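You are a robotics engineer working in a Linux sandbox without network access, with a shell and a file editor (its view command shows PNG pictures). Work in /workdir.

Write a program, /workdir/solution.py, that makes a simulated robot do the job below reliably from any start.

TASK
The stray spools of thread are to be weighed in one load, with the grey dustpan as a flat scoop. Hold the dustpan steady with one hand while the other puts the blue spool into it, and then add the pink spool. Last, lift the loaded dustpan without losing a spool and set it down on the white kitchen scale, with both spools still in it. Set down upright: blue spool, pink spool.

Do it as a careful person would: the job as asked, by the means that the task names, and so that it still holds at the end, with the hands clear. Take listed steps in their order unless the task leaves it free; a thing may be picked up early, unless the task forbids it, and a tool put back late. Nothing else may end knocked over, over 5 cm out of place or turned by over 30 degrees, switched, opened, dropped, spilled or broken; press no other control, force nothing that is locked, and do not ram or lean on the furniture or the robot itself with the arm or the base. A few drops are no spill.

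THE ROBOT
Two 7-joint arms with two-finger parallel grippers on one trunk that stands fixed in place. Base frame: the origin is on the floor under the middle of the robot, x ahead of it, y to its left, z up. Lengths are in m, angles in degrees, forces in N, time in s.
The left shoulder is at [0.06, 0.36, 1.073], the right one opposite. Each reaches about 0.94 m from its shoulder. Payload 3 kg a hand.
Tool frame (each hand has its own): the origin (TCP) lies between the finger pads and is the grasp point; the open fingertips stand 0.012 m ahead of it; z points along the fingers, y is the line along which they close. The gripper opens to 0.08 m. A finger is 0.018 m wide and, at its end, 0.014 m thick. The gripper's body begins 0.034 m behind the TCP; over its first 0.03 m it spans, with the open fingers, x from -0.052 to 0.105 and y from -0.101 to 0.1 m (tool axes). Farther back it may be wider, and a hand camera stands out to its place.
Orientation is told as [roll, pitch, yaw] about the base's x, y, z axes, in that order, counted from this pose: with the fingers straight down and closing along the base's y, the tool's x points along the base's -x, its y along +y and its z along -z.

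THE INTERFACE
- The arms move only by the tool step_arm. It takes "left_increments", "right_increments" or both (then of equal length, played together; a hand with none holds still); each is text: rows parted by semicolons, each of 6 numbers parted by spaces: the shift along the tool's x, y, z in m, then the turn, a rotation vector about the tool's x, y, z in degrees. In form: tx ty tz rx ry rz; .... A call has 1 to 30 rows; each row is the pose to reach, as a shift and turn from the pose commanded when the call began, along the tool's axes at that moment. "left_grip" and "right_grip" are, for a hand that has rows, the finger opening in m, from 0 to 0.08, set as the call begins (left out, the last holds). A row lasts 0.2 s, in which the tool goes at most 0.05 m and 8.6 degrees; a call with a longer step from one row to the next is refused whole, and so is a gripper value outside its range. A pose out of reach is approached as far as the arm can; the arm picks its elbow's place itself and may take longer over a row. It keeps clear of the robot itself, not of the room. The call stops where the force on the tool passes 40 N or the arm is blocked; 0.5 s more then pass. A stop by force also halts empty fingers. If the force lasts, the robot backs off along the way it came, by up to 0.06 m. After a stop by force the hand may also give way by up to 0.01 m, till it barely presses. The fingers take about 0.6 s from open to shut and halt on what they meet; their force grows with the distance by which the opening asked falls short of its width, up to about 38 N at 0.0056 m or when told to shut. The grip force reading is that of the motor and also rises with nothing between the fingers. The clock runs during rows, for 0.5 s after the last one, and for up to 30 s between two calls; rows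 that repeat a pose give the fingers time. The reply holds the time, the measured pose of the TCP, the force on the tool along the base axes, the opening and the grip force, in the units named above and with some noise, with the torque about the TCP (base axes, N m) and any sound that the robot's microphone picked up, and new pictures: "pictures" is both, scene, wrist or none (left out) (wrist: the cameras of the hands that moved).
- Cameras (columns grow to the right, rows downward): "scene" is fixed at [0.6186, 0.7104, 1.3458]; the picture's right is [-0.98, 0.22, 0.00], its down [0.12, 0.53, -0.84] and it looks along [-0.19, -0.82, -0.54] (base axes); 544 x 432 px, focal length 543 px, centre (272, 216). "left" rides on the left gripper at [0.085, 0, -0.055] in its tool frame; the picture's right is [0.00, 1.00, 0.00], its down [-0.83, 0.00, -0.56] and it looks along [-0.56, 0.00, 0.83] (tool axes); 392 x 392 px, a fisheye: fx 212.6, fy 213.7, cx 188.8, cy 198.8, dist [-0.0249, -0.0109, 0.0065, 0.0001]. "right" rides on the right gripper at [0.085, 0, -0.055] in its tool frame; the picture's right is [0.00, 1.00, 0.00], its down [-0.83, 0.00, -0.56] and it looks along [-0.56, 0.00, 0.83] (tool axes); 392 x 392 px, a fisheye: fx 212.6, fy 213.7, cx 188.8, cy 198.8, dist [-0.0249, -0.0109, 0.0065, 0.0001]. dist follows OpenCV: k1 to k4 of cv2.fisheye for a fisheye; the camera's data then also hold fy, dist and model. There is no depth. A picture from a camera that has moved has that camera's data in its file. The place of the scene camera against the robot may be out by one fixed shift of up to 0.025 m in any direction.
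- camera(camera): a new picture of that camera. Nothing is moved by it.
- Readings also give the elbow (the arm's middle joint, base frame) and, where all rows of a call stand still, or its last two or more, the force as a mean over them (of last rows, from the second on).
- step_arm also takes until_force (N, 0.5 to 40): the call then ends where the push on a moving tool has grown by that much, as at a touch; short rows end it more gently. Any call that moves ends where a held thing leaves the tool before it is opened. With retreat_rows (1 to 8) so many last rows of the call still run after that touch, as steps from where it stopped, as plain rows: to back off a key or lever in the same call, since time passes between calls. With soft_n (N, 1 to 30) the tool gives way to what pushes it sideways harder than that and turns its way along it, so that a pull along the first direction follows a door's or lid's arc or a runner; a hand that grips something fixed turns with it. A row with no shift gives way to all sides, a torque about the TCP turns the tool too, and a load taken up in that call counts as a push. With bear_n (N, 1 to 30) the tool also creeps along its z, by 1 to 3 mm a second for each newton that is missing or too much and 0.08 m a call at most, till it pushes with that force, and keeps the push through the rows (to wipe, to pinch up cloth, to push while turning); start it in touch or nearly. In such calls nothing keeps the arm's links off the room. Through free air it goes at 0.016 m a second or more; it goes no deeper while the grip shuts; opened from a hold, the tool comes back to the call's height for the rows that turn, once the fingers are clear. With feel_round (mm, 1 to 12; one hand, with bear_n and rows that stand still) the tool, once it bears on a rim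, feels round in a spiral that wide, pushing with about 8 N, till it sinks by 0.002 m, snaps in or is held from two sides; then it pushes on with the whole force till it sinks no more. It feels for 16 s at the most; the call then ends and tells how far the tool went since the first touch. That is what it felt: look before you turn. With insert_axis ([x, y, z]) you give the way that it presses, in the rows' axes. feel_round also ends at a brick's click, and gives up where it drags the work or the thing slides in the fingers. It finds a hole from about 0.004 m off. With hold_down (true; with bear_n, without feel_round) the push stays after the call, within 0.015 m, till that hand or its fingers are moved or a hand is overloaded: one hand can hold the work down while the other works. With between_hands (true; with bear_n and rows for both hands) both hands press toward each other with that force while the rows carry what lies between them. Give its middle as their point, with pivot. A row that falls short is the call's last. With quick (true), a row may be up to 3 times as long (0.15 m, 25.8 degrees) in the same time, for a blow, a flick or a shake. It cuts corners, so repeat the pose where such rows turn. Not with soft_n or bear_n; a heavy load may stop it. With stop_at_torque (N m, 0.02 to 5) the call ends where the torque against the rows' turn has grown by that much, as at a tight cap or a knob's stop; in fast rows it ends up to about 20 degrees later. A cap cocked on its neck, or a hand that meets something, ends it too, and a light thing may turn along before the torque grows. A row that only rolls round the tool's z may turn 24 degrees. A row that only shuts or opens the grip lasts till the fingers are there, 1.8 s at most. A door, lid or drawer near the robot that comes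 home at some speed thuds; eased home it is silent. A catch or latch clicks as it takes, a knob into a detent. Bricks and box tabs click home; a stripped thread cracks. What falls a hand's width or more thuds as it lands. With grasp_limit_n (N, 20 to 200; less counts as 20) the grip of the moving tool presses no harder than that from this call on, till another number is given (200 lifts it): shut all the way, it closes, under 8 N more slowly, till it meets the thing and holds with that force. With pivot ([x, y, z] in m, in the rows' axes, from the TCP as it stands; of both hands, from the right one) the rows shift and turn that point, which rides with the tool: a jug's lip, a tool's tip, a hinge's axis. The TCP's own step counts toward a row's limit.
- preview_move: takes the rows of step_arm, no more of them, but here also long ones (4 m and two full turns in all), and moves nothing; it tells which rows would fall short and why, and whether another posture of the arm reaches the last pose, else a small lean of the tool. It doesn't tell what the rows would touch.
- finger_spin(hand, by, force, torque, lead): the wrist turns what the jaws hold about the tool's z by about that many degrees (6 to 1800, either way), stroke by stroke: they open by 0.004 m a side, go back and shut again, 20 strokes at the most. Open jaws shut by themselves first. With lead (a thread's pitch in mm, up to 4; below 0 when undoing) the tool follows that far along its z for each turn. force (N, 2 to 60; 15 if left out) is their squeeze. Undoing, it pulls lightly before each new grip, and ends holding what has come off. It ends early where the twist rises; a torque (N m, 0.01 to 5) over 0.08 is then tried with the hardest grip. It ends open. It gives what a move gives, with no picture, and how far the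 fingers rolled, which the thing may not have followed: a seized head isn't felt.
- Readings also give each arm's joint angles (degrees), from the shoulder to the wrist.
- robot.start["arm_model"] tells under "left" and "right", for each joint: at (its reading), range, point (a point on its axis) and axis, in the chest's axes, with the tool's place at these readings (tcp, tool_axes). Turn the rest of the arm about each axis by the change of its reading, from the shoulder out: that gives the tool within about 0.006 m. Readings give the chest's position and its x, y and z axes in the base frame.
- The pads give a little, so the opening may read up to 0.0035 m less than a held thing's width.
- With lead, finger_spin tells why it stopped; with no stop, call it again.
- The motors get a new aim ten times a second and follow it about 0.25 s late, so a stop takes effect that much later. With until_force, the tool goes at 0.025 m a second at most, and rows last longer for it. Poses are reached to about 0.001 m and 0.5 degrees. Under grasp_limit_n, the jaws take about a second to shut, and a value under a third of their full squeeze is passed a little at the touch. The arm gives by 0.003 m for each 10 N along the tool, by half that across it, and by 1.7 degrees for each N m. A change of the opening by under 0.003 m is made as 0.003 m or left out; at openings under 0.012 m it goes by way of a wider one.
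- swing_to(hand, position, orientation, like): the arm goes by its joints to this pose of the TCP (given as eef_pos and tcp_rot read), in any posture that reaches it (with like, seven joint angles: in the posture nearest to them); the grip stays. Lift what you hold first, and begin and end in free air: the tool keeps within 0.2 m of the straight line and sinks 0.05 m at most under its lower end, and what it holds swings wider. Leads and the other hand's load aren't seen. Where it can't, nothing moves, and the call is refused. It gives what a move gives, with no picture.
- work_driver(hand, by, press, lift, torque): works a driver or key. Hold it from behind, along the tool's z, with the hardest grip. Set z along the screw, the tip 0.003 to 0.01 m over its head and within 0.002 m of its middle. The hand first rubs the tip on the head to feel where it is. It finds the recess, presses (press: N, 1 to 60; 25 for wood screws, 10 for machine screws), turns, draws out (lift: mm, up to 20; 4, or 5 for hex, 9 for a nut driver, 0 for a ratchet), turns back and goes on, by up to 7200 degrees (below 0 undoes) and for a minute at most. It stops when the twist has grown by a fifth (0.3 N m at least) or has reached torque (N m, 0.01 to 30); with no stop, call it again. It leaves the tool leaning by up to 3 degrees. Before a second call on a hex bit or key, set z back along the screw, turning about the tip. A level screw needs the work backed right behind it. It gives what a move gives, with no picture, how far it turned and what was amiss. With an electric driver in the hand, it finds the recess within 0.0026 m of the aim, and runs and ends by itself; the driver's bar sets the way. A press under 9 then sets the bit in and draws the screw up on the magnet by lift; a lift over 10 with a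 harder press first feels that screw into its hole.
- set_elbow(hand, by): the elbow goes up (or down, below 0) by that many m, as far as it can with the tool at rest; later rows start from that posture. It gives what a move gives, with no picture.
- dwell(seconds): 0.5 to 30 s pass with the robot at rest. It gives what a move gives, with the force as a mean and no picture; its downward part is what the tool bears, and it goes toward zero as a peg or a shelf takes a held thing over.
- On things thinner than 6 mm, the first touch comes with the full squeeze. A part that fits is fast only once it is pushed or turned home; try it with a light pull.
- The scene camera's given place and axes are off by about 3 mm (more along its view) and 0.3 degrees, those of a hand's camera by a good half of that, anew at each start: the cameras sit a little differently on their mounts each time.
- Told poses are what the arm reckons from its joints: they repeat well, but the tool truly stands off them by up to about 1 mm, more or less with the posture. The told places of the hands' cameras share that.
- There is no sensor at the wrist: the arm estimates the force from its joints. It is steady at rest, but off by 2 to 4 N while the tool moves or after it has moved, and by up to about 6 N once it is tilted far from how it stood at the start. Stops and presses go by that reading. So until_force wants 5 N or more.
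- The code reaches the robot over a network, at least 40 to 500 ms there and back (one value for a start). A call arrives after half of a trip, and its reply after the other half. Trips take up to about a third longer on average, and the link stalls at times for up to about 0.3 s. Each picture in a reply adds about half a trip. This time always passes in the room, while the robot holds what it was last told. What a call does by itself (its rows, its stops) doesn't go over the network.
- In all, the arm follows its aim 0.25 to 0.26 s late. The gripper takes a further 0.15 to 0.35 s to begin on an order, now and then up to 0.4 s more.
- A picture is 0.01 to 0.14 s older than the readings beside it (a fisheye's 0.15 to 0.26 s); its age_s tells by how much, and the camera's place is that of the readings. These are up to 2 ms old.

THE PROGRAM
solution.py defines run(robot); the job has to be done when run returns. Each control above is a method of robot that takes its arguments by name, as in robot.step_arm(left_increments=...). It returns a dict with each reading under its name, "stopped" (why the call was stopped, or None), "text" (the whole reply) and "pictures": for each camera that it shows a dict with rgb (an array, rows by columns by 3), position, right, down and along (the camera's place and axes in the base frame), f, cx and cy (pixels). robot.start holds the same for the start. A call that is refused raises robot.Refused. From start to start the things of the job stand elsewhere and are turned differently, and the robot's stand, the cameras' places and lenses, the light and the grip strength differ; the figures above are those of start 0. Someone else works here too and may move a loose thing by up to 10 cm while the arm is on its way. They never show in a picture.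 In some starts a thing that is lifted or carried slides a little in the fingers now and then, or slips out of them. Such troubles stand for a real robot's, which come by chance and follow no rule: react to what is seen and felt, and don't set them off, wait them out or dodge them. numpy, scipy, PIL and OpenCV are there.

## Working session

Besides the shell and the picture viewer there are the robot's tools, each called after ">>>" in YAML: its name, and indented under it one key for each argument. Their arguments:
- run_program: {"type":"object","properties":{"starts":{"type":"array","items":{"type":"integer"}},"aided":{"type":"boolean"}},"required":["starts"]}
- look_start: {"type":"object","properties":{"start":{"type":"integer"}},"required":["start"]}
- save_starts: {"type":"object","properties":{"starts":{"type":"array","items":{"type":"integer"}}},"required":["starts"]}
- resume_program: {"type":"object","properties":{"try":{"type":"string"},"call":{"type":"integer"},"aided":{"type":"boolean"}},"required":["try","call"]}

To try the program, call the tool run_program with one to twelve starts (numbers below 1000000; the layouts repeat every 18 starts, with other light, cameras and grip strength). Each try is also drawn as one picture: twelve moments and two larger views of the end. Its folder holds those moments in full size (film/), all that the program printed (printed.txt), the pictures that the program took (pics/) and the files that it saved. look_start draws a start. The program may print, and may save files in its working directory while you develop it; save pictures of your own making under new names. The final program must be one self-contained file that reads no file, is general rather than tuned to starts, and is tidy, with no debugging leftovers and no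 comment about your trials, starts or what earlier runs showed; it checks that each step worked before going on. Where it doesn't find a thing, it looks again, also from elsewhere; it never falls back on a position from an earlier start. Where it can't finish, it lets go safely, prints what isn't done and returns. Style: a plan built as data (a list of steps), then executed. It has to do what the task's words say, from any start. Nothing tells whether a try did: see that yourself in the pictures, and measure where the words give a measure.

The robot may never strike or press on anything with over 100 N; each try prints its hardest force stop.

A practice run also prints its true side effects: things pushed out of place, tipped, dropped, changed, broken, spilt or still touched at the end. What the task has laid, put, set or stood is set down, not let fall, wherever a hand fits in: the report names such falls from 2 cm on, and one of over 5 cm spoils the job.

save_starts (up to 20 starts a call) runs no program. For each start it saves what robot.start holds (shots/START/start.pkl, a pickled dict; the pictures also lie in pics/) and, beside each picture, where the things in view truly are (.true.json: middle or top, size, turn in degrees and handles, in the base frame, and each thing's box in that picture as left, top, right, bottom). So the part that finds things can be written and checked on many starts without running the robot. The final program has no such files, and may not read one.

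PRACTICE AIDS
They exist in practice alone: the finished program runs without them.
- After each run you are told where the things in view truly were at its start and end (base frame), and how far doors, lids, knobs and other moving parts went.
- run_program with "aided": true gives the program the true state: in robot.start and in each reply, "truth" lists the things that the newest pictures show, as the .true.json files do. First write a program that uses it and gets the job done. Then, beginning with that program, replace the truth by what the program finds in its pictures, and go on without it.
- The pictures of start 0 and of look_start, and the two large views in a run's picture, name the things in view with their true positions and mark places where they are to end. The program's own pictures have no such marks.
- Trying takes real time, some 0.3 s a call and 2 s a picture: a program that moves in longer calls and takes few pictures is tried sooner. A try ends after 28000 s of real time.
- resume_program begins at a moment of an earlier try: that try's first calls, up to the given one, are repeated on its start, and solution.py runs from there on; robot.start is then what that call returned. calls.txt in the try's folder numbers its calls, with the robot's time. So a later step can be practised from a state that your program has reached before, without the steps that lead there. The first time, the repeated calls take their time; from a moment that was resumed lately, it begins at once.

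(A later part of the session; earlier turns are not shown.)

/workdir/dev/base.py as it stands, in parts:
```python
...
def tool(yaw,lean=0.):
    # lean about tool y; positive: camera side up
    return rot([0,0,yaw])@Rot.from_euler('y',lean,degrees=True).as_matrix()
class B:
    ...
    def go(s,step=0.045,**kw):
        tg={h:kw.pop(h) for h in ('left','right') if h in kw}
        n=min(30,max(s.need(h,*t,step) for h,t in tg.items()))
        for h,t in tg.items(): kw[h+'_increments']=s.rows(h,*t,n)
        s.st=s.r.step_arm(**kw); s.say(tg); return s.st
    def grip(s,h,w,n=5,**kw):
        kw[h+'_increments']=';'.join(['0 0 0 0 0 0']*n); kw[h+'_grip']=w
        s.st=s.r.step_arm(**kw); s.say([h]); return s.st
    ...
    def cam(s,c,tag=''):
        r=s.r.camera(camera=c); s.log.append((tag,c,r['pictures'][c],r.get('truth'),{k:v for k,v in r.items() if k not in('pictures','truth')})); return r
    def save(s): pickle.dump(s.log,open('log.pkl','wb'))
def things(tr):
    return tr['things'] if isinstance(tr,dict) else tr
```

>>> run_program:
  starts: [2]
  aided: true

```text
start 2: the program ran to its end; ended at 47 s after 40 calls; force stops 0; side effects: none; picture: runs/002_start2/film.png
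truly, at the start (base frame, m): dustpan middle [0.48, 0.258, 0.772], turned -90.0 degrees; thread spool middle [0.468, -0.03, 0.761], turned 57.0 degrees; dustpan top [0.48, 0.22, 0.745], turned -90.0 degrees; thread spool middle [0.49, -0.223, 0.761], turned -109.0 degrees; kitchen scale pan top [0.763, -0.22, 0.758], turned -90.0 degrees; kitchen scale tare button middle [0.663, -0.285, 0.759], slid to -0.0 (shut 0.0, open 0.002); kitchen scale middle [0.745, -0.22, 0.749], turned -90.0 degrees; lint roller middle [0.721, 0.473, 0.763], turned -69.0 degrees; lot card middle [0.935, -0.18, 0.741], turned -93.0 degrees
truly, at the end (base frame, m): dustpan middle [0.48, 0.258, 0.772], turned -90.0 degrees; thread spool middle [0.468, -0.03, 0.761], turned 57.0 degrees; dustpan top [0.48, 0.221, 0.745], turned -90.0 degrees; thread spool middle [0.49, -0.223, 0.761], turned -109.0 degrees; kitchen scale pan top [0.763, -0.22, 0.758], turned -90.0 degrees; lint roller middle [0.721, 0.473, 0.763], turned -69.0 degrees
truly, parts that move: kitchen scale tare button slides from 0 (shut) to 2 (open) mm: -0 at the start, -0 to -0 on the way, -0 at the end; sticky roll turns from 0 (shut) to 360 (open) degrees: -0 at the start, -0 to -0 on the way, -0 at the end
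[[0.48, 0.378, 0.839]]}, {'name': 'thread spool', 'centre': [0.468, -0.03, 0.761], 'size': [0.028, 0.028, 0.043], 'yaw': 57.0, 'tilt': 0, 'foot_top_z': [0.74, 0.783]}, {'name': 'dustpan', 'top': [0.481, 0.232, 0.768], 'size': [0.143, 0.202], 'yaw': -90.0}, {'name': 'thread spool', 'centre': [0.49, -0.223, 0.761], 'size': [0.028, 0.028, 0.043], 'yaw': -109.0, 'tilt': 0, 'foot_top_z': [0.74, 0.783]}, {'name': 'kitchen scale pan', 'top': [0.763, -0.22, 0.758], 'size': [0.176, 0.14], 'yaw': -90.0}, {'name': 'lint roller', 'centre': [0.721, 0.473, 0.763], 'size': [0.118, 0.216, 0.047], 'yaw': -69.0, 'tilt': 0, 'foot_top_z': [0.74, 0.787]}, {'name': 'light blue shirt', 'centre': [0.499, 0.431, 0.422], 'corners': [[0.63, 0.333, 0.423], [0.615, 0.547, 0.424], [0.367, 0.531, 0.42], [0.384, 0.312, 0.42]], 'top_z': 0.427, 'own_corners': [[0.609, 0.465, 0.421], [0.613, 0.412, 0.421], [0.588, 0.51, 0.422], [0.598, 0.365, 0.423]], 'lies_open': 0.29}]
time: 41.2
left_eef_pos: [0.4802, 0.3776, 0.8391]
left_tcp_rot: [0.0, -0.1, -89.9]
left_ft_force: [1.0, 0.3, -0.6]
left_mean force: [1.6, 0.29, -1.41]
left_wrist_torque: [-0.13, 0.2, -0.1]
left_opening: 0.022
left_finger_force: 22.9
left_joint angles: [-112.9, -18.3, 117.3, 150.1, 38.9, 26.5, -120.1]
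left_elbow: [0.18, 0.2641, 1.3609]
right_eef_pos: [0.3405, 0.1084, 0.8499]
right_tcp_rot: [0.0, 0.1, 54.9]
right_ft_force: [0.4, -0.6, -0.1]
right_mean force: [0.4, -0.72, -0.08]
right_wrist_torque: [0.14, 0.02, 0.06]
right_opening: 0.0802
right_finger_force: 0.1
right_joint angles: [45.5, 20.9, 13.0, 128.0, -8.7, 32.1, 10.3]
right_elbow: [0.1779, -0.2129, 1.34]
chest position: [-0.0002, -0.0, 1.073]
chest axes: [[1.0, 0.0, 0.0], [0.0, 1.0, 0.0], [0.0, 0.0, 1.0]]
[{'name': 'dustpan', 'centre': [0.48, 0.264, 0.801], 'size': [0.343, 0.245, 0.064], 'yaw': -90.0, 'tilt': 10, 'foot_top_z': [0.74, 0.863], 'handles': [[0.48, 0.378, 0.839]]}, {'name': 'dustpan', 'top': [0.48, 0.232, 0.768], 'size': [0.143, 0.202], 'yaw': -90.0}]
t=43.3 left [0.4801, 0.3767, 0.7897] [0.0, -0.3, -89.9] F [0.4, 0.0, 1.5] T [-0.38, 0.13, 0.03] op 0.022 23.0 q [-127.9, -25.8, 135.2, 146.8, 53.4, 22.9, -130.6] stop None
t=45.7 left [0.4799, 0.3766, 0.7892] [0.0, -0.3, -90.2] F [0.6, -0.5, 0.7] T [-0.08, 0.16, 0.01] op 0.0798 0.0 q [-128.0, -25.9, 135.3, 146.8, 53.5, 22.8, -131.0] stop None
t=47.0 left [0.4805, 0.3775, 0.889] [-0.2, -0.2, -89.8] F [1.0, 0.8, 0.9] T [-0.29, 0.13, -0.05] op 0.0798 0.1 q [-84.2, -12.0, 85.4, 151.5, 23.4, 31.8, -108.9] stop None
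```

View /workdir/runs/002_start2/film.png

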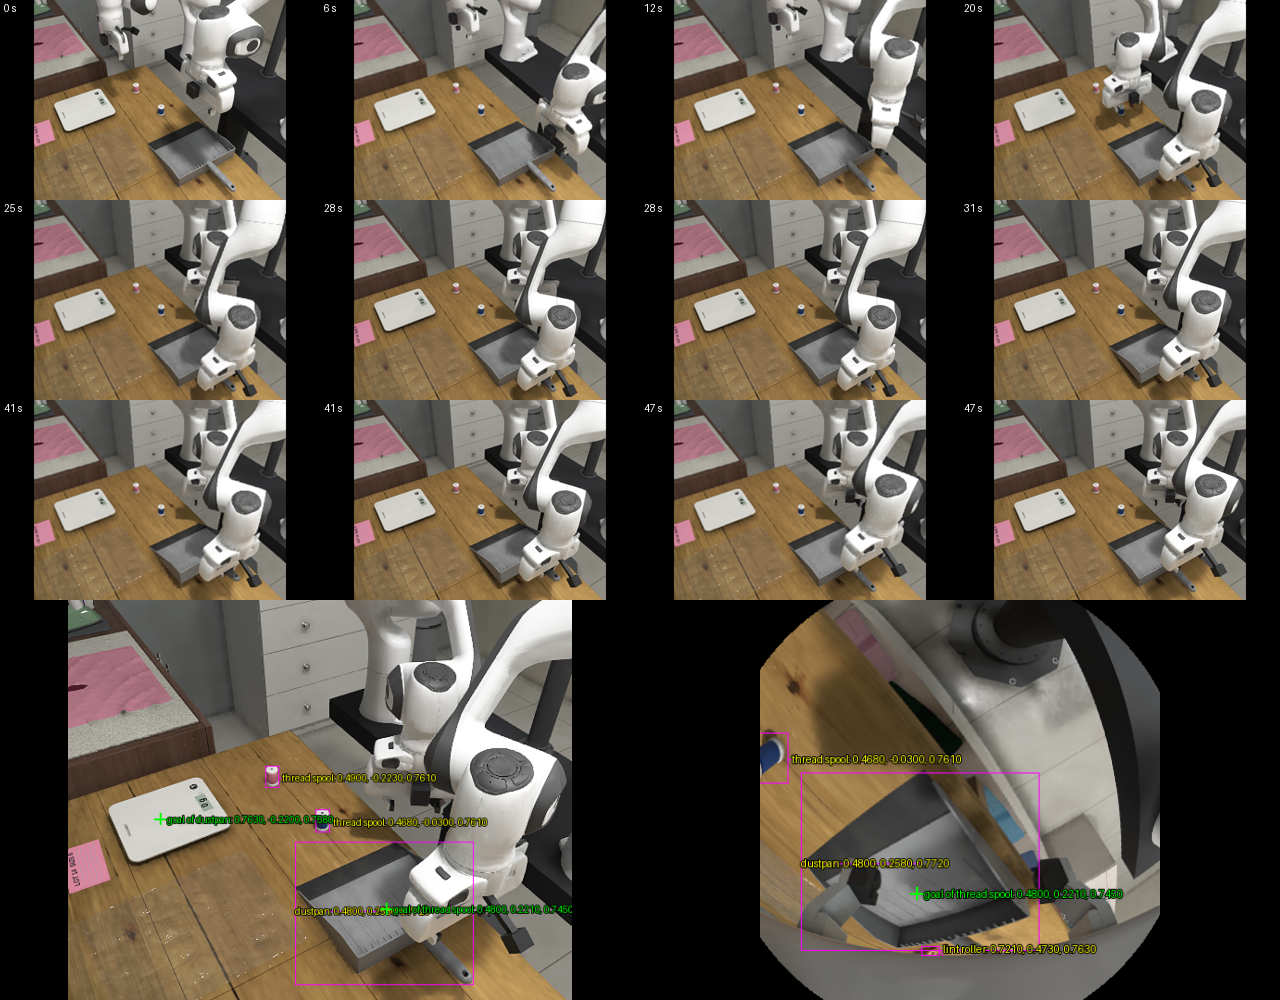

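```bash
cd /workdir; ls runs/002_start2 runs/002_start2/pics | head -80; cut -c1-260 runs/002_start2/printed.txt | grep '^t=' ; cat runs/002_start2/calls.txt | cut -c1-150 | head -8
```

```text
runs/002_start2:
calls.txt
film
film.png
log.pkl
pics
printed.txt
solution.py

runs/002_start2/pics:
000_left.json
000_left.png
000_right.json
000_right.png
000_scene.json
000_scene.png
002_left.json
002_left.png
003_right.json
003_right.png
005_left.json
005_left.png
007_left.json
007_left.png
010_left.json
010_left.png
012_left.json
012_left.png
015_left.json
015_left.png
017_left.json
017_left.png
019_left.json
019_left.png
021_left.json
021_left.png
024_right.json
024_right.png
026_right.json
026_right.png
028_right.json
028_right.png
030_left.json
030_left.png
033_left.json
033_left.png
034_right.json
034_right.png
035_scene.json
035_scene.png
037_left.json
037_left.png
038_right.json
038_right.png
039_scene.json
039_scene.png
042_scene.json
042_scene.png
t=1.4 left [0.5001, 0.2501, 1.0497] [0.0, 0.1, 0.0] F [-0.1, -0.9, 2.2] T [-0.11, 0.03, -0.09] op 0.0802 0.0 q [8.7, -14.8, 5.1, 138.2, 1.6, 56.6, 12.7] stop None
t=1.4 right [0.4501, -0.2, 1.0498] [0.0, -0.2, 0.0] F [0.3, -1.2, -0.2] T [0.2, -0.04, -0.05] op 0.0802 0.1 q [13.9, -20.8, 8.2, 143.8, 3.4, 56.7, 19.6] stop None
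t=3.0 left [0.5094, 0.2278, 0.9205] [0.0, 0.0, 0.0] F [1.2, 0.2, 1.8] T [-0.18, 0.24, -0.05] op 0.0802 0.1 q [9.4, 0.8, 7.0, 142.9, -0.2, 36.4, 16.5] stop None
t=4.5 left [0.5813, 0.3087, 0.8999] [-0.1, 0.1, 0.0] F [-0.2, -0.2, 1.6] T [-0.12, -0.11, 0.07] op 0.0802 0.0 q [3.4, 11.1, 2.2, 132.5, -0.6, 36.6, 6.0] stop None
t=6.3 left [0.3796, 0.3082, 0.849] [0.0, -0.2, 0.0] F [0.7, 0.2, 2.6] T [-0.03, 0.16, -0.02] op 0.0802 0.1 q [5.7, -7.5, 4.1, 169.9, 1.7, 17.4, 8.1] stop None
t=9.8 left [0.3499, 0.3579, 0.8311] [0.1, -10.0, -0.1] F [-0.7, 0.2, 1.8] T [-0.01, 0.13, -0.03] op 0.0802 0.0 q [-64.4, -27.4, 90.9, 170.7, 91.7, 22.5, -61.3] stop None
t=11.9 left [0.43, 0.3382, 0.9493] [0.2, 0.1, -45.2] F [1.7, 0.3, -0.9] T [-0.15, 0.27, -0.18] op 0.0802 0.0 q [-56.5, -39.1, 64.3, 156.4, 45.2, 52.8, -74.7] stop None
t=14.0 left [0.4804, 0.2075, 0.901] [-0.1, -0.4, -89.8] F [0.1, 0.4, 1.6] T [-0.17, 0.04, 0.1] op 0.0802 0.0 q [-70.4, -20.9, 93.7, 145.4, 35.5, 38.6, -95.4] stop None
t=15.7 left [0.4799, 0.3776, 0.9001] [-0.2, 0.0, -89.8] F [0.1, -1.3, 1.9] T [0.04, 0.01, -0.1] op 0.0802 0.1 q [-79.4, -16.1, 80.9, 151.0, 28.4, 35.1, -112.6] stop None
t=16.8 left [0.4804, 0.3771, 0.8402] [0.2, 0.0, -90.4] F [1.5, 0.5, 2.0] T [-0.19, 0.11, 0.0] op 0.0802 0.1 q [-112.9, -17.8, 117.3, 150.3, 37.9, 26.2, -119.7] stop None
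t=20.3 right [0.4799, 0.0379, 0.8502] [0.1, -0.1, 90.1] F [0.9, -0.3, 0.7] T [0.15, 0.0, 0.04] op 0.0802 0.0 q [26.1, 25.5, 17.1, 121.0, -12.5, 35.1, -38.2] stop None
t=21.8 right [0.4796, 0.1376, 0.7993] [0.1, -0.1, 89.9] F [-1.1, -0.8, 0.7] T [0.25, -0.11, -0.1] op 0.0802 0.1 q [35.5, 41.1, 15.3, 102.7, -16.0, 38.3, -30.1] stop None
t=23.7 right [0.3408, 0.1081, 0.85] [0.0, 0.0, 54.7] F [-0.3, 0.0, -1.4] T [0.12, -0.04, 0.02] op 0.0802 0.0 q [45.6, 20.8, 12.9, 128.1, -8.7, 31.9, 10.5] stop None
t=25.2 left [0.4798, 0.3762, 0.7886] [0.2, 0.1, -89.8] F [-0.2, -0.5, 1.5] T [-0.03, 0.07, -0.02] op 0.0802 0.0 q [-127.0, -26.4, 134.8, 146.8, 54.3, 22.7, -130.9] stop None
t=27.8 left [0.4798, 0.3763, 0.7887] [0.1, 0.1, -89.9] F [-0.2, -0.1, 1.6] T [-0.09, 0.02, -0.15] op 0.022 23.3 q [-127.0, -26.4, 134.7, 146.8, 54.2, 22.8, -130.9] stop None
t=30.1 left [0.4802, 0.3775, 0.8388] [0.0, 0.4, -89.8] F [1.9, 0.8, -2.1] T [-0.01, 0.44, -0.08] op 0.022 23.7 q [-112.4, -18.6, 117.1, 150.2, 38.7, 26.3, -119.5] stop None
t=43.3 left [0.4801, 0.3767, 0.7897] [0.0, -0.3, -89.9] F [0.4, 0.0, 1.5] T [-0.38, 0.13, 0.03] op 0.022 23.0 q [-127.9, -25.8, 135.2, 146.8, 53.4, 22.9, -130.6] stop None
t=45.7 left [0.4799, 0.3766, 0.7892] [0.0, -0.3, -90.2] F [0.6, -0.5, 0.7] T [-0.08, 0.16, 0.01] op 0.0798 0.0 q [-128.0, -25.9, 135.3, 146.8, 53.5, 22.8, -131.0] stop None
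t=47.0 left [0.4805, 0.3775, 0.889] [-0.2, -0.2, -89.8] F [1.0, 0.8, 0.9] T [-0.29, 0.13, -0.05] op 0.0798 0.1 q [-84.2, -12.0, 85.4, 151.5, 23.4, 31.8, -108.9] stop None
1 1.4 s step_arm
2 1.4 s camera
3 1.5 s camera
4 3.0 s step_arm
5 3.0 s camera
6 4.5 s step_arm
7 4.5 s camera
8 6.3 s step_arm
```

```bash
cd /workdir; cat > dev/mont.py <<'EOF'
import sys
from PIL import Image, ImageDraw
def mont(files,out,cols=4,size=None):
    ims=[Image.open(f).convert('RGB') for f in files]
    if size: ims=[im.resize((size,int(size*im.height/im.width)),Image.LANCZOS) for im in ims]
    w=max(i.width for i in ims);h=max(i.height for i in ims)
    W=Image.new('RGB',(w*cols,h*((len(ims)+cols-1)//cols)))
    for k,(im,f) in enumerate(zip(ims,files)):
        ImageDraw.Draw(im).text((3,3),'/'.join(f.split('/')[-3::2]),fill=(255,255,0))
        W.paste(im,((k%cols)*w,(k//cols)*h))
    W.save(out)
if __name__=='__main__':
    mont(sys.argv[4:],sys.argv[1],int(sys.argv[2]),int(sys.argv[3]) or None)
EOF
P=runs/002_start2/pics; python3 dev/mont.py tmp/z.png 4 0 $P/{002_left,003_right,005_left,010_left,012_left,015_left,017_left,019_left,021_left,024_right,026_right,028_right,033_left,034_right,037_left,038_right}.png
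```

```text
(no output)
```

View /workdir/tmp/z.png

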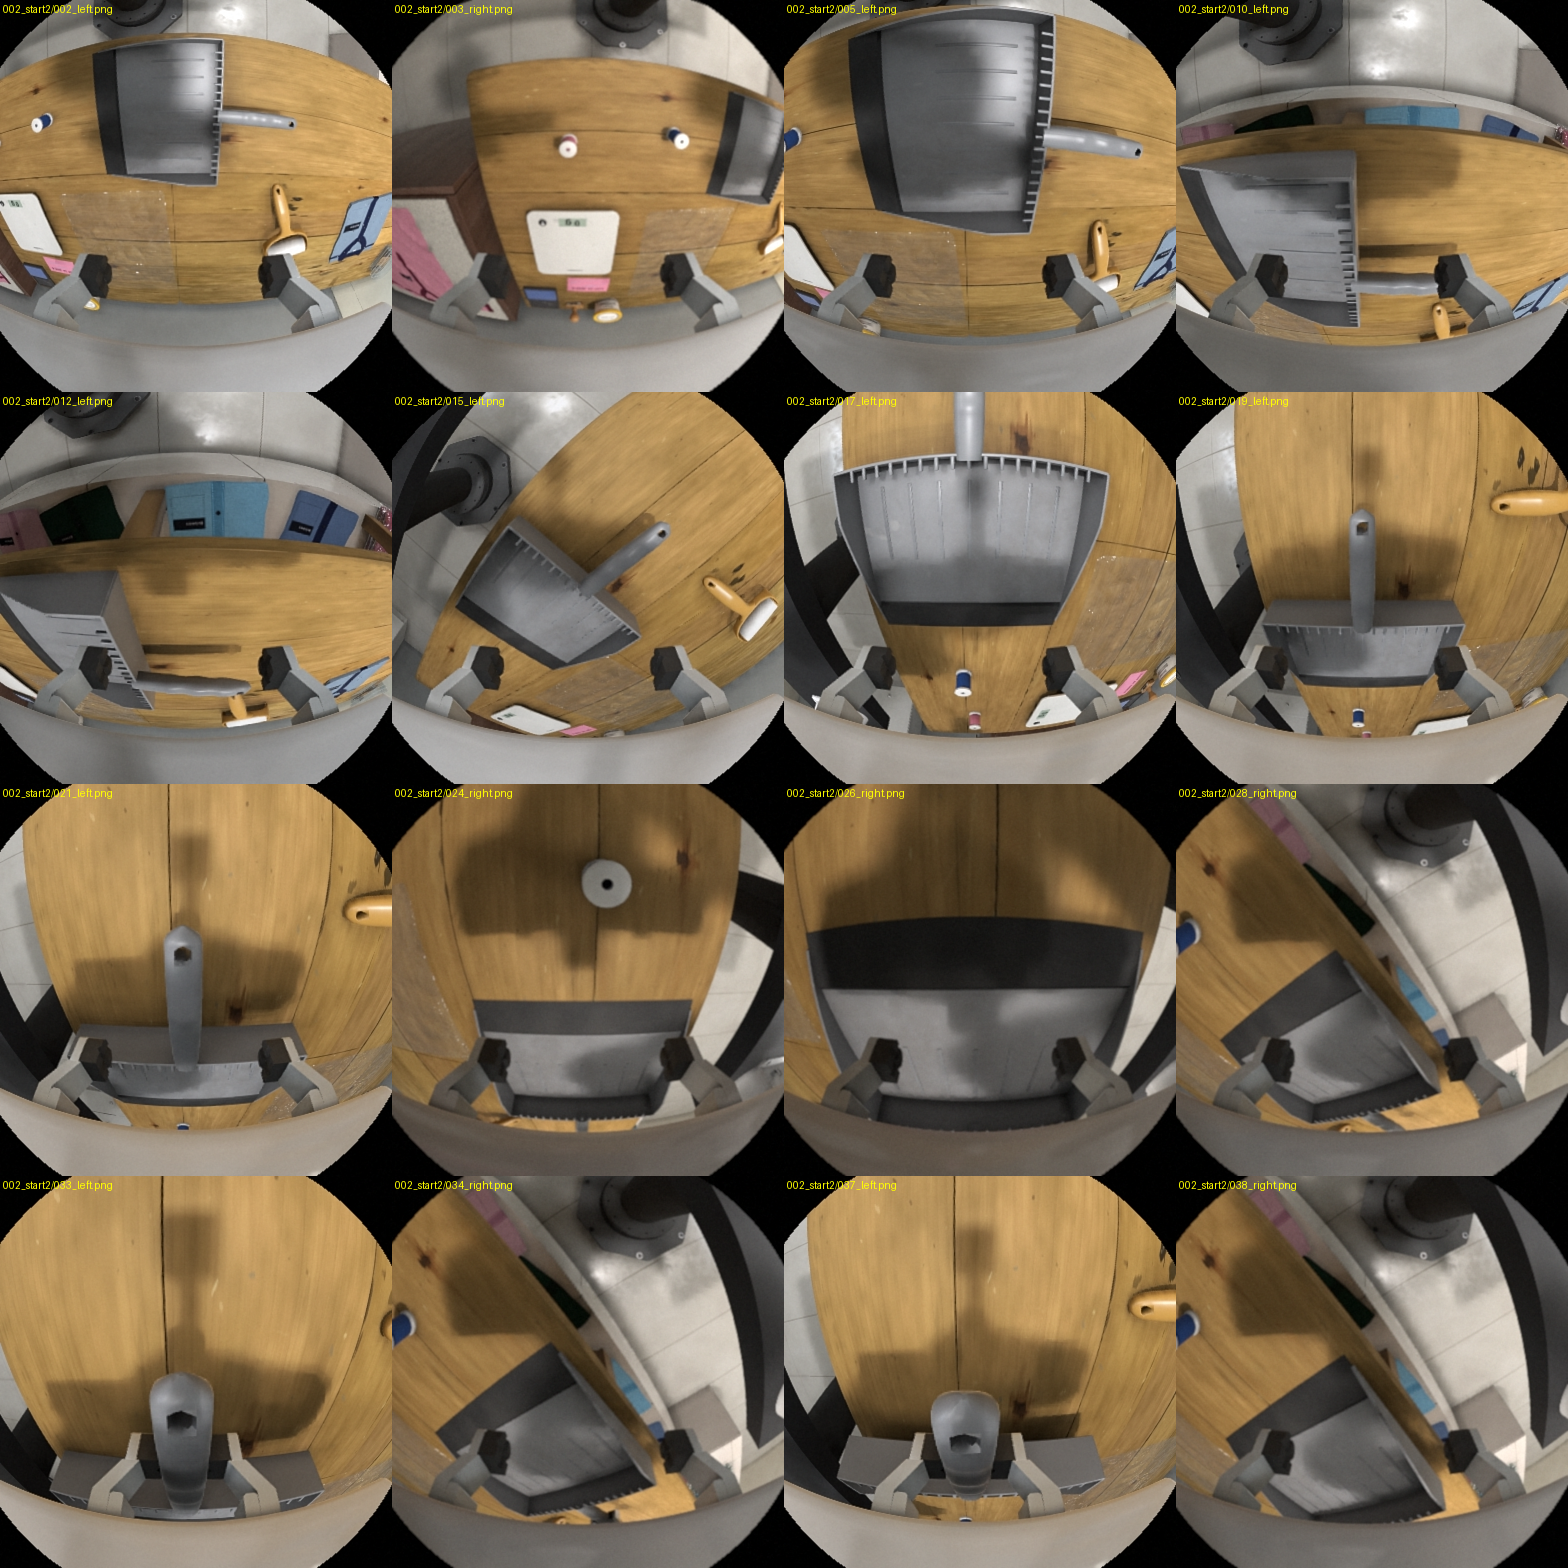

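```bash
cd /workdir; cat > dev/cam.py <<'EOF'
import numpy as np, cv2, pickle, json
from PIL import Image
def project(pic,P):
    d=np.asarray(P,float)-pic['position']
    x,y,z=d@pic['right'],d@pic['down'],d@pic['along']
    if 'dist' in pic:
        r=np.hypot(x,y)+1e-12; t=np.arctan2(r,z); k=pic['dist']
        td=t*(1+k[0]*t**2+k[1]*t**4+k[2]*t**6+k[3]*t**8)
        return np.stack([pic['cx']+pic['f']*td*x/r,pic['cy']+pic['fy']*td*y/r],-1)
    return np.stack([pic['cx']+pic['f']*x/z,pic['cy']+pic['f']*y/z],-1)
def ray(pic,uv):
    uv=np.asarray(uv,float)
    x=(uv[...,0]-pic['cx'])/pic['f']; y=(uv[...,1]-pic['cy'])/pic.get('fy',pic['f'])
    if 'dist' in pic:
        td=np.hypot(x,y)+1e-12; t=td.copy(); k=pic['dist']
        for _ in range(8): t=td/(1+k[0]*t**2+k[1]*t**4+k[2]*t**6+k[3]*t**8)
        x,y,z=np.sin(t)*x/td,np.sin(t)*y/td,np.cos(t)
    else: z=np.ones_like(x)
    d=x[...,None]*pic['right']+y[...,None]*pic['down']+z[...,None]*pic['along']
    return d/np.linalg.norm(d,axis=-1,keepdims=True)
def load(path):
    p=json.load(open(path[:-4]+'.json'))
    for k in p:
        if isinstance(p[k],list): p[k]=np.array(p[k])
    p['rgb']=np.array(Image.open(path).convert('RGB')); return p
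def plane(pic,o,a,b,ra,rb,res):
    A,Bv=np.meshgrid(np.arange(ra[0],ra[1],res),np.arange(rb[0],rb[1],res))
    P=np.array(o)+A[...,None]*np.array(a)+Bv[...,None]*np.array(b)
    uv=project(pic,P).astype(np.float32)
    return cv2.remap(pic['rgb'],uv[...,0],uv[...,1],cv2.INTER_CUBIC)
def grid(im,ra,rb,res,step=0.01):
    im=im.copy()
    for k in range(int(np.ceil(ra[0]/step)),int(ra[1]/step)+1):
        x=int(round((k*step-ra[0])/res)); cv2.line(im,(x,0),(x,8),(255,255,0),1)
        if k%2==0: cv2.putText(im,'%d'%round(k*step*1000),(x-10,20),0,0.35,(255,255,0))
        for j in range(int(np.ceil(rb[0]/step)),int(rb[1]/step)+1):
            y=int(round((j*step-rb[0])/res))
            if 0<=y<im.shape[0] and 0<=x<im.shape[1]: im[y:y+2,x:x+2]=(255,0,0)
    for j in range(int(np.ceil(rb[0]/step)),int(rb[1]/step)+1):
        y=int(round((j*step-rb[0])/res))
        if j%2==0: cv2.putText(im,'%d'%round(j*step*1000),(2,y+4),0,0.35,(255,255,0))
    return im
EOF
python3 - <<'EOF'
import sys; sys.path.insert(0,'dev')
from cam import *
P='runs/002_start2/pics/'
o=np.array([0.48,0.258,0.74]); U=np.array([0,-1.,0]); V=np.array([1.,0,0]); Z=np.array([0,0,1.])
res=0.0005
ra=(-0.19,0.19); 
ims=[]
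row=[]
for f,z in (('005_left',0.003),('005_left',0.045)):
    row.append(grid(plane(load(P+f+'.png'),o+Z*z,U,V,ra,(-0.14,0.14),res),ra,(-0.14,0.14),res))
ims.append(np.hstack(row))
rb=(-0.09,0.02)
ims.append(np.hstack([grid(plane(load(P+f+'.png'),o+V*v,U,-Z,ra,rb,res),ra,rb,res) for f,v in (('010_left',0),('012_left',0))]))
ims.append(np.hstack([grid(plane(load(P+f+'.png'),o+V*v,U,-Z,ra,rb,res),ra,rb,res) for f,v in (('010_left',-0.12),('012_left',-0.12))]))
ims.append(np.hstack([grid(plane(load(P+f+'.png'),o+V*v,U,-Z,ra,rb,res),ra,rb,res) for f,v in (('010_left',0.12),('028_right',0.12))]))
Image.fromarray(np.vstack(ims)).save('tmp/z.png')
EOF
```

```text
(no output)
```

View /workdir/tmp/z.png

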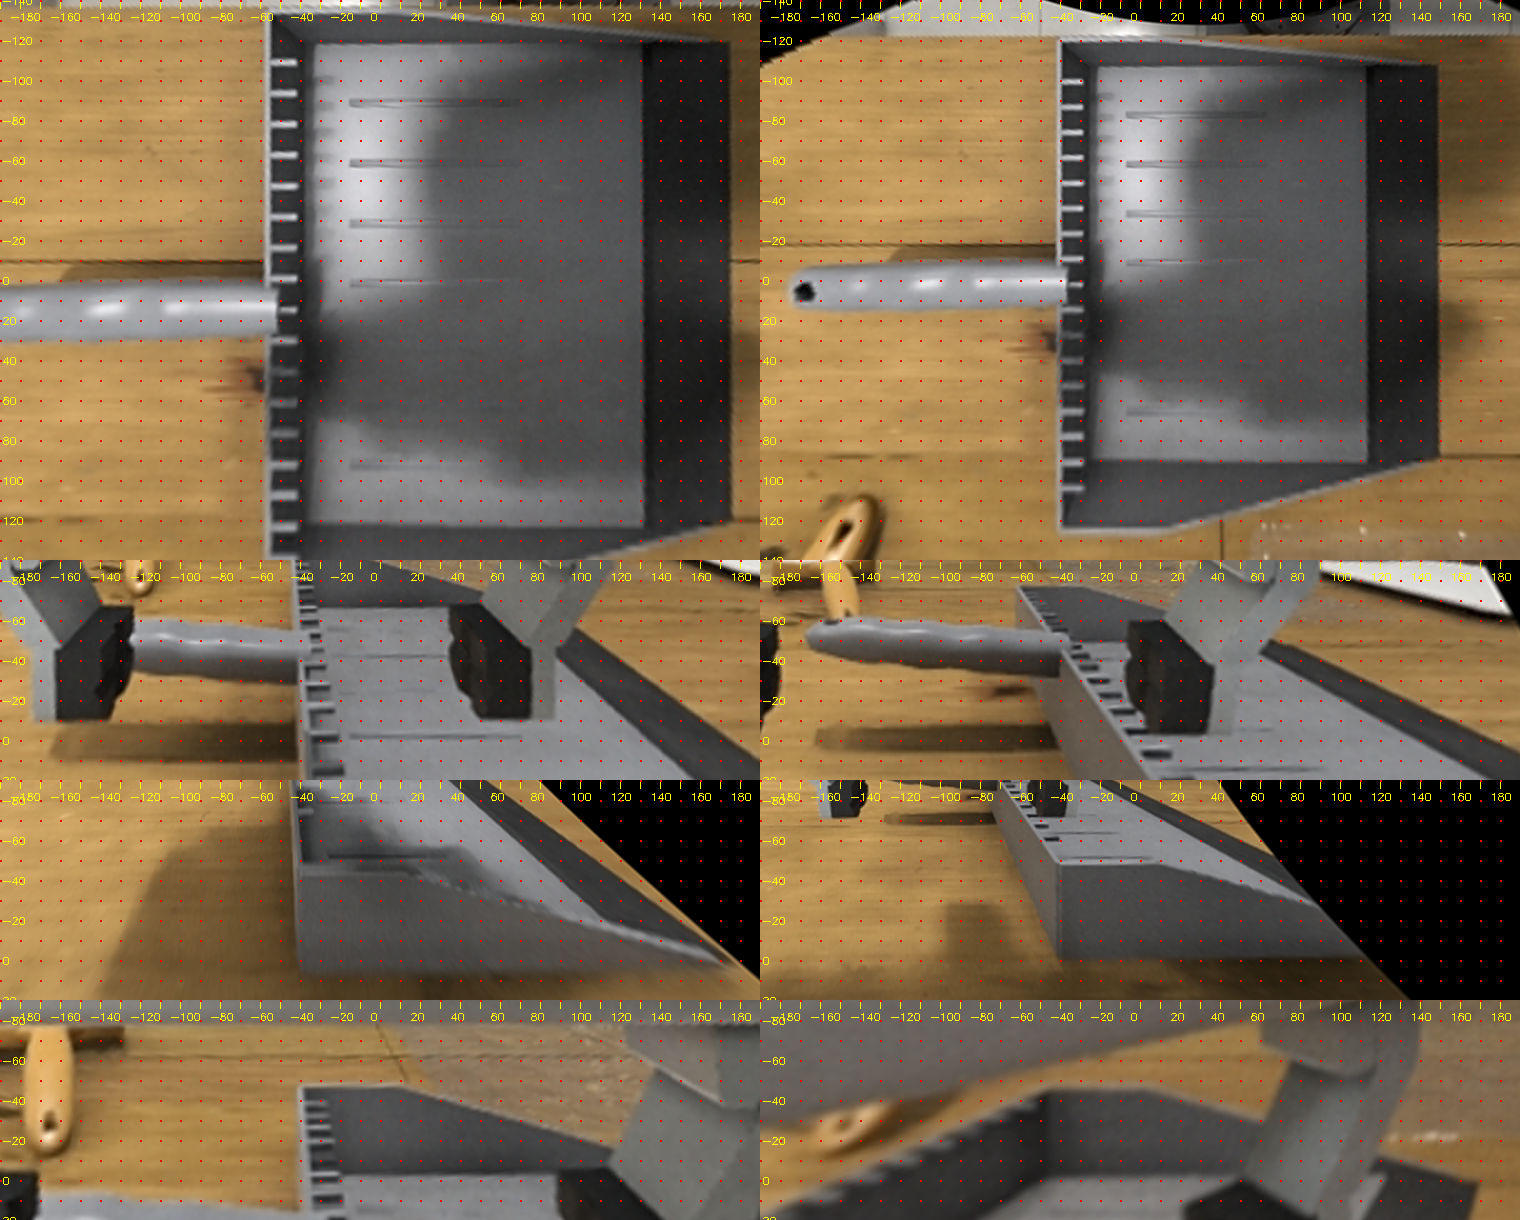

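```bash
cd /workdir; cat > dev/e2.py <<'EOF'
def run(robot):
    b=B(robot)
    def pan(tag):
        r=b.cam('left',tag)
        p=[t for t in things(r['truth']) if t['name']=='dustpan']
        print('   ',tag,[(t.get('centre',t.get('top')),t.get('tilt'),t.get('foot_top_z'),t.get('handles')) for t in p])
        return [t for t in p if 'centre' in t]
    tr=things(robot.start['truth'])
    p=[t for t in tr if t['name']=='dustpan' and 'centre' in t][0]
    b.go(left=([0.5,0.15,1.0],tool(0)),right=([0.5,-0.1,0.98],tool(90,-45)))
    b.cam('right','grip')
    b.go(left=([0.5,0.15,1.0],tool(-90)))
    b.cam('right','grip')
    b.go(right=([0.5,-0.2,1.0],tool(0)))
    for u,z in ((-0.051,0.044),(-0.051,0.037),(-0.06,0.044),(-0.075,0.046)):
        c=np.array(p['centre']); c[2]=0.74; yaw=p['yaw']; U=np.array([np.cos(np.radians(yaw)),np.sin(np.radians(yaw)),0])
        g=c+U*u+[0,0,z]; print('grasp',u,z)
        b.go(left=(g+[0,0,0.08],tool(yaw)),left_grip=0.05)
        b.go(left=(g,tool(yaw)),step=0.02)
        b.grip('left',0.0)
        b.go(left=(g+[0,0,0.07],tool(yaw)),step=0.01); pan('up')
        r=robot.dwell(seconds=10); print(r['left_mean force'],r['left_wrist_torque']); pan('up2')
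        b.go(left=(g,tool(yaw)),step=0.01); b.grip('left',0.05)
        r=robot.dwell(seconds=2); print(r['left_mean force'])
        b.go(left=(g+[0,0,0.08],tool(yaw)))
        p=pan('down')[0]
    b.save()
EOF
cat dev/base.py dev/e2.py > solution.py
```

```text
(no output)
```

>>> run_program:
  starts: [2]
  aided: true

```text
start 2: the program ran to its end; ended at 115 s after 53 calls; force stops 4, the hardest at 100 N; side effects: none; picture: runs/003_start2/film.png
truly, at the start (base frame, m): dustpan middle [0.48, 0.258, 0.772], turned -90.0 degrees; thread spool middle [0.468, -0.03, 0.761], turned 57.0 degrees; dustpan top [0.48, 0.22, 0.745], turned -90.0 degrees; thread spool middle [0.49, -0.223, 0.761], turned -109.0 degrees; kitchen scale pan top [0.763, -0.22, 0.758], turned -90.0 degrees; kitchen scale tare button middle [0.663, -0.285, 0.759], slid to -0.0 (shut 0.0, open 0.002); kitchen scale middle [0.745, -0.22, 0.749], turned -90.0 degrees; lint roller middle [0.721, 0.473, 0.763], turned -69.0 degrees; lot card middle [0.935, -0.18, 0.741], turned -93.0 degrees
truly, at the end (base frame, m): dustpan middle [0.482, 0.257, 0.772], turned -90.0 degrees; thread spool middle [0.468, -0.03, 0.761], turned 57.0 degrees; dustpan top [0.483, 0.219, 0.745], turned -90.0 degrees; thread spool middle [0.49, -0.223, 0.761], turned -109.0 degrees; kitchen scale pan top [0.763, -0.22, 0.758], turned -90.0 degrees; lint roller middle [0.721, 0.473, 0.763], turned -69.0 degrees; kitchen scale tare button middle [0.663, -0.285, 0.759], slid to -0.0 (shut 0.0, open 0.002); kitchen scale middle [0.745, -0.22, 0.749], turned -90.0 degrees; sticky roll middle [0.801, 0.503, 0.763], turned to -0.0 degrees (shut 0.0, open 360.0); flat poly bag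 middle [0.822, 0.081, 0.742], its own corners [[0.636, 0.204, 0.744], [0.645, -0.055, 0.747], [1.018, -0.043, 0.74], [1.009, 0.217, 0.741]], 100% lying open
truly, parts that move: kitchen scale tare button slides from 0 (shut) to 2 (open) mm: -0 at the start, -0 to -0 on the way, -0 at the end; sticky roll turns from 0 (shut) to 360 (open) degrees: -0 at the start, -0 to -0 on the way, -0 at the end
8, 0.841], 0, [0.808, 0.874], [[0.482, 0.377, 0.857]]), ([0.482, 0.22, 0.814], None, None, None)]
[3.27, -1.03, -2.51] [0.22, 0.35, -0.16]
    up2 [([0.482, 0.258, 0.841], 0, [0.808, 0.873], [[0.482, 0.377, 0.857]]), ([0.482, 0.22, 0.814], None, None, None)]
t=82.6 left [0.482, 0.3179, 0.7847] [0.0, -0.1, -90.2] F [-0.3, 0.0, -0.1] T [0.07, -0.02, 0.01] op 0.022 23.3 q [4.1, 17.6, 1.3, 150.2, -1.5, 12.3, -83.4] stop None
t=84.5 left [0.482, 0.3176, 0.7836] [0.0, -0.1, -89.7] F [0.6, -1.2, 1.5] T [0.06, 0.15, -0.07] op 0.0502 0.1 q [4.1, 17.7, 1.3, 150.2, -1.4, 12.1, -83.0] stop None
[0.6, -1.2, 1.52]
t=88.3 left [0.4818, 0.3179, 0.8645] [0.1, -0.1, -90.2] F [0.6, 0.8, 0.3] T [-0.19, 0.17, -0.07] op 0.0502 0.1 q [3.0, 2.8, 2.6, 152.1, -0.1, 24.9, -84.4] stop None
    down [([0.482, 0.257, 0.772], 0, [0.74, 0.804], [[0.482, 0.376, 0.789]]), ([0.482, 0.22, 0.745], None, None, None)]
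grasp -0.075 0.046
t=89.4 left [0.4821, 0.3319, 0.8664] [0.1, -0.1, -90.2] F [1.1, 0.3, 1.2] T [-0.19, 0.16, -0.05] op 0.0502 0.0 q [2.0, 2.5, 1.8, 152.2, 0.1, 25.2, -86.5] stop None
t=91.2 left [0.4821, 0.3322, 0.7856] [-0.4, 0.2, -89.7] F [-0.1, 0.8, 2.8] T [-0.24, 0.1, 0.06] op 0.0502 0.1 q [2.3, 17.3, 1.1, 150.2, -2.0, 12.9, -84.4] stop None
t=93.1 left [0.482, 0.3323, 0.7857] [-0.1, 0.2, -89.7] F [-0.2, 1.3, 2.3] T [-0.47, 0.17, 0.03] op 0.022 23.0 q [2.4, 17.3, 1.0, 150.4, -2.1, 12.4, -84.3] stop None
t=95.5 left [0.482, 0.3318, 0.8555] [-0.3, 0.2, -90.0] F [0.8, 1.4, -1.1] T [-0.08, 0.22, -0.22] op 0.022 22.9 q [1.2, 4.4, 2.6, 151.9, -0.9, 23.9, -85.5] stop None
    up [([0.482, 0.265, 0.821], 17, [0.741, 0.901], [[0.482, 0.373, 0.871]]), ([0.482, 0.236, 0.784], None, None, None)]
[0.41, 1.02, -1.49] [-0.07, 0.2, -0.19]
    up2 [([0.482, 0.265, 0.821], 16, [0.742, 0.901], [[0.482, 0.374, 0.872]]), ([0.482, 0.236, 0.785], None, None, None)]
t=108.7 left [0.4826, 0.3317, 0.7869] [0.0, -0.8, -90.0] F [0.5, -2.5, 2.2] T [-0.17, 0.12, -0.07] op 0.022 22.9 q [0.6, 17.1, 2.8, 150.4, -0.1, 12.5, -86.6] stop None
t=110.7 left [0.4823, 0.332, 0.7865] [0.3, -0.3, -90.0] F [-0.6, -0.2, 2.5] T [-0.12, 0.12, -0.01] op 0.0502 0.0 q [1.6, 17.2, 1.8, 150.6, -1.1, 12.0, -85.6] stop None
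[-0.63, -0.22, 2.52]
t=114.5 left [0.4824, 0.3321, 0.8662] [0.0, -0.1, -89.9] F [-0.1, -0.1, 0.2] T [-0.24, 0.13, -0.12] op 0.0502 0.1 q [0.8, 2.5, 2.9, 152.2, -0.2, 25.3, -86.1] stop None
    down [([0.482, 0.257, 0.772], 0, [0.74, 0.804], [[0.482, 0.376, 0.789]]), ([0.483, 0.219, 0.745], None, None, None)]
```

```bash
cd /workdir; cut -c1-230 runs/003_start2/printed.txt | head -40;  P=runs/003_start2/pics; ls $P/*.png | head -8; python3 dev/mont.py tmp/z.png 2 784 $(ls $P/*right.png | sed -n 2,3p)
```

```text
t=3.6 left [0.4999, 0.1502, 1.0001] [0.0, 0.0, -0.1] F [1.2, 1.9, 0.7] T [-0.37, 0.25, 0.02] op 0.0802 0.0 q [13.2, -5.2, 12.2, 135.7, 1.4, 49.3, 24.4] stop None
t=3.6 right [0.5003, -0.1001, 0.9798] [-0.1, -45.4, 90.0] F [1.8, -0.7, -0.2] T [0.6, -0.06, 0.29] op 0.0802 0.1 q [18.0, -1.2, 3.6, 139.8, 68.1, 45.5, -120.7] stop None
t=7.1 left [0.5003, 0.1502, 1.0002] [-0.2, 0.1, -89.8] F [1.5, -0.1, 1.7] T [-0.11, 0.19, -0.08] op 0.0802 0.0 q [17.0, -5.0, 8.4, 135.5, 1.0, 49.6, -65.1] stop None
t=10.8 right [0.5007, -0.2002, 1.0006] [-0.4, 0.3, 0.3] F [0.6, 0.2, 0.6] T [0.12, 0.13, -0.11] op 0.0802 0.0 q [0.9, -8.5, 19.0, 138.9, 3.3, 49.5, 17.3] stop None
grasp -0.051 0.044
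t=12.5 left [0.4802, 0.3086, 0.8638] [0.2, -0.3, -90.2] F [0.4, -0.4, 2.1] T [-0.04, 0.16, -0.04] op 0.0502 0.1 q [8.1, 3.0, -1.1, 152.3, 0.9, 24.5, -84.0] stop None
t=14.2 left [0.4808, 0.3094, 0.8002] [0.1, -0.2, -90.3] F [-0.2, 0.1, 0.4] T [-0.07, 0.01, 0.02] op 0.0502 0.1 q [7.6, 14.5, -0.6, 150.9, 1.2, 14.5, -84.4] stop stopped in row 5 (left hand): the force on the tool passed its limit 
t=16.3 left [0.4812, 0.3095, 0.8003] [0.1, -0.2, -90.3] F [0.2, -0.5, 1.0] T [0.14, 0.15, 0.05] op 0.0217 22.8 q [7.6, 14.6, -0.6, 150.9, 1.2, 14.5, -84.4] stop None
t=18.3 left [0.4795, 0.3094, 0.8539] [0.1, 0.1, -90.3] F [0.4, 0.4, -2.0] T [-0.08, 0.12, -0.18] op 0.0217 22.8 q [7.6, 4.6, -0.7, 152.3, -0.3, 23.1, -83.1] stop None
    up [([0.479, 0.262, 0.816], 10, [0.755, 0.876], [[0.48, 0.376, 0.852]]), ([0.479, 0.23, 0.783], None, None, None)]
[0.59, -0.91, -0.57] [0.11, 0.05, -0.14]
    up2 [([0.48, 0.265, 0.812], 14, [0.74, 0.883], [[0.479, 0.376, 0.857]]), ([0.48, 0.234, 0.777], None, None, None)]
t=31.4 left [0.4806, 0.3088, 0.8003] [0.0, -0.1, -89.8] F [1.7, 0.1, 1.4] T [-0.3, 0.32, -0.13] op 0.0217 22.6 q [7.1, 14.5, -0.1, 150.9, 0.4, 14.5, -83.2] stop stopped in row 9 (left hand): the force on the tool passed its limit 
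t=33.4 left [0.4806, 0.3088, 0.8003] [0.0, -0.1, -89.8] F [2.2, 0.5, 1.2] T [-0.17, 0.32, -0.08] op 0.0498 0.1 q [7.1, 14.6, -0.2, 150.9, 0.4, 14.6, -83.2] stop None
[2.14, 0.57, 1.16]
t=36.9 left [0.4804, 0.3095, 0.8638] [0.1, -0.1, -89.8] F [1.0, 0.3, 1.3] T [-0.19, 0.16, -0.01] op 0.0498 0.1 q [6.8, 2.9, 0.0, 152.2, 0.1, 24.8, -83.1] stop None
    down [([0.481, 0.258, 0.772], 0, [0.74, 0.804], [[0.481, 0.377, 0.789]]), ([0.481, 0.22, 0.745], None, None, None)]
grasp -0.051 0.037
t=38.0 left [0.481, 0.3089, 0.8567] [0.0, 0.0, -90.3] F [0.3, 0.5, 2.5] T [-0.24, 0.09, 0.04] op 0.0498 0.0 q [6.8, 4.3, 0.1, 151.9, 0.1, 23.7, -83.5] stop None
t=39.5 left [0.4813, 0.3092, 0.8003] [0.0, -0.2, -90.3] F [0.6, 0.1, 3.6] T [-0.11, 0.08, -0.02] op 0.0498 0.0 q [6.4, 14.6, 0.5, 150.8, 0.2, 14.6, -83.7] stop stopped in row 5 (left hand): the force on the tool passed its limit a
t=41.5 left [0.4811, 0.3091, 0.8003] [0.0, -0.1, -90.2] F [0.9, -0.8, 0.9] T [-0.21, 0.11, -0.03] op 0.0217 23.2 q [6.4, 14.6, 0.4, 150.8, 0.1, 14.6, -83.5] stop None
t=43.3 left [0.4806, 0.3093, 0.8469] [0.0, 0.2, -90.3] F [0.7, -0.3, -1.7] T [0.0, 0.2, -0.18] op 0.0217 23.4 q [6.3, 6.0, 0.6, 151.9, -0.6, 22.2, -82.9] stop None
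    up [([0.48, 0.262, 0.81], 8, [0.753, 0.867], [[0.481, 0.377, 0.844]]), ([0.48, 0.229, 0.778], None, None, None)]
[0.24, -0.61, -1.36] [-0.18, 0.2, -0.1]
    up2 [([0.481, 0.264, 0.807], 12, [0.74, 0.873], [[0.481, 0.376, 0.848]]), ([0.48, 0.232, 0.772], None, None, None)]
t=56.4 left [0.4821, 0.3084, 0.8004] [0.0, -0.1, -90.1] F [1.0, 0.5, 3.5] T [-0.18, 0.23, 0.01] op 0.0217 22.8 q [5.7, 14.7, 1.0, 150.6, -0.8, 14.7, -82.6] stop stopped in row 9 (left hand): the force on the tool passed its limit 
t=58.8 left [0.4821, 0.3083, 0.8004] [0.0, -0.1, -90.0] F [0.8, 0.2, 1.3] T [-0.22, 0.17, 0.06] op 0.0498 0.2 q [5.7, 14.7, 1.1, 150.6, -0.8, 14.7, -82.5] stop None
[0.8, 0.21, 1.17]
t=62.4 left [0.4816, 0.3097, 0.8569] [0.0, -0.1, -90.1] F [1.7, -0.2, 0.5] T [-0.19, 0.25, -0.1] op 0.0498 0.1 q [5.1, 4.3, 1.7, 151.9, -0.2, 23.7, -83.1] stop None
    down [([0.482, 0.258, 0.772], 0, [0.74, 0.804], [[0.482, 0.377, 0.789]]), ([0.482, 0.22, 0.745], None, None, None)]
grasp -0.06 0.044
t=63.5 left [0.4816, 0.3178, 0.8629] [0.0, -0.1, -90.0] F [0.0, -1.4, 2.9] T [-0.05, -0.01, -0.15] op 0.0498 0.0 q [4.4, 3.2, 1.3, 152.0, 0.1, 24.8, -84.4] stop None
t=65.0 left [0.4821, 0.3184, 0.7848] [0.1, 0.4, -90.0] F [0.1, 0.9, 2.0] T [-0.23, 0.11, 0.08] op 0.0498 0.0 q [5.0, 17.6, 0.3, 150.2, -2.2, 12.2, -82.5] stop None
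t=67.0 left [0.4821, 0.3184, 0.7847] [0.1, 0.4, -90.0] F [0.4, 0.9, 2.0] T [-0.36, 0.39, -0.01] op 0.022 22.9 q [5.1, 17.6, 0.3, 150.2, -2.3, 12.3, -82.5] stop None
t=69.4 left [0.4821, 0.3186, 0.8537] [-0.1, 0.0, -90.1] F [3.3, -1.1, -2.6] T [0.23, 0.37, -0.16] op 0.022 23.2 q [3.3, 4.9, 2.3, 151.9, -0.5, 23.4, -84.2] stop None
    up [([0.482, 0.258, 0.841], 0, [0.808, 0.874], [[0.482, 0.377, 0.857]]), ([0.482, 0.22, 0.814], None, None, None)]
[3.27, -1.03, -2.51] [0.22, 0.35, -0.16]
    up2 [([0.482, 0.258, 0.841], 0, [0.808, 0.873], [[0.482, 0.377, 0.857]]), ([0.482, 0.22, 0.814], None, None, None)]
t=82.6 left [0.482, 0.3179, 0.7847] [0.0, -0.1, -90.2] F [-0.3, 0.0, -0.1] T [0.07, -0.02, 0.01] op 0.022 23.3 q [4.1, 17.6, 1.3, 150.2, -1.5, 12.3, -83.4] stop None
t=84.5 left [0.482, 0.3176, 0.7836] [0.0, -0.1, -89.7] F [0.6, -1.2, 1.5] T [0.06, 0.15, -0.07] op 0.0502 0.1 q [4.1, 17.7, 1.3, 150.2, -1.4, 12.1, -83.0] stop None
runs/003_start2/pics/000_left.png
runs/003_start2/pics/000_right.png
runs/003_start2/pics/000_scene.png
runs/003_start2/pics/002_right.png
runs/003_start2/pics/005_right.png
runs/003_start2/pics/013_left.png
runs/003_start2/pics/016_left.png
runs/003_start2/pics/022_left.png
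```

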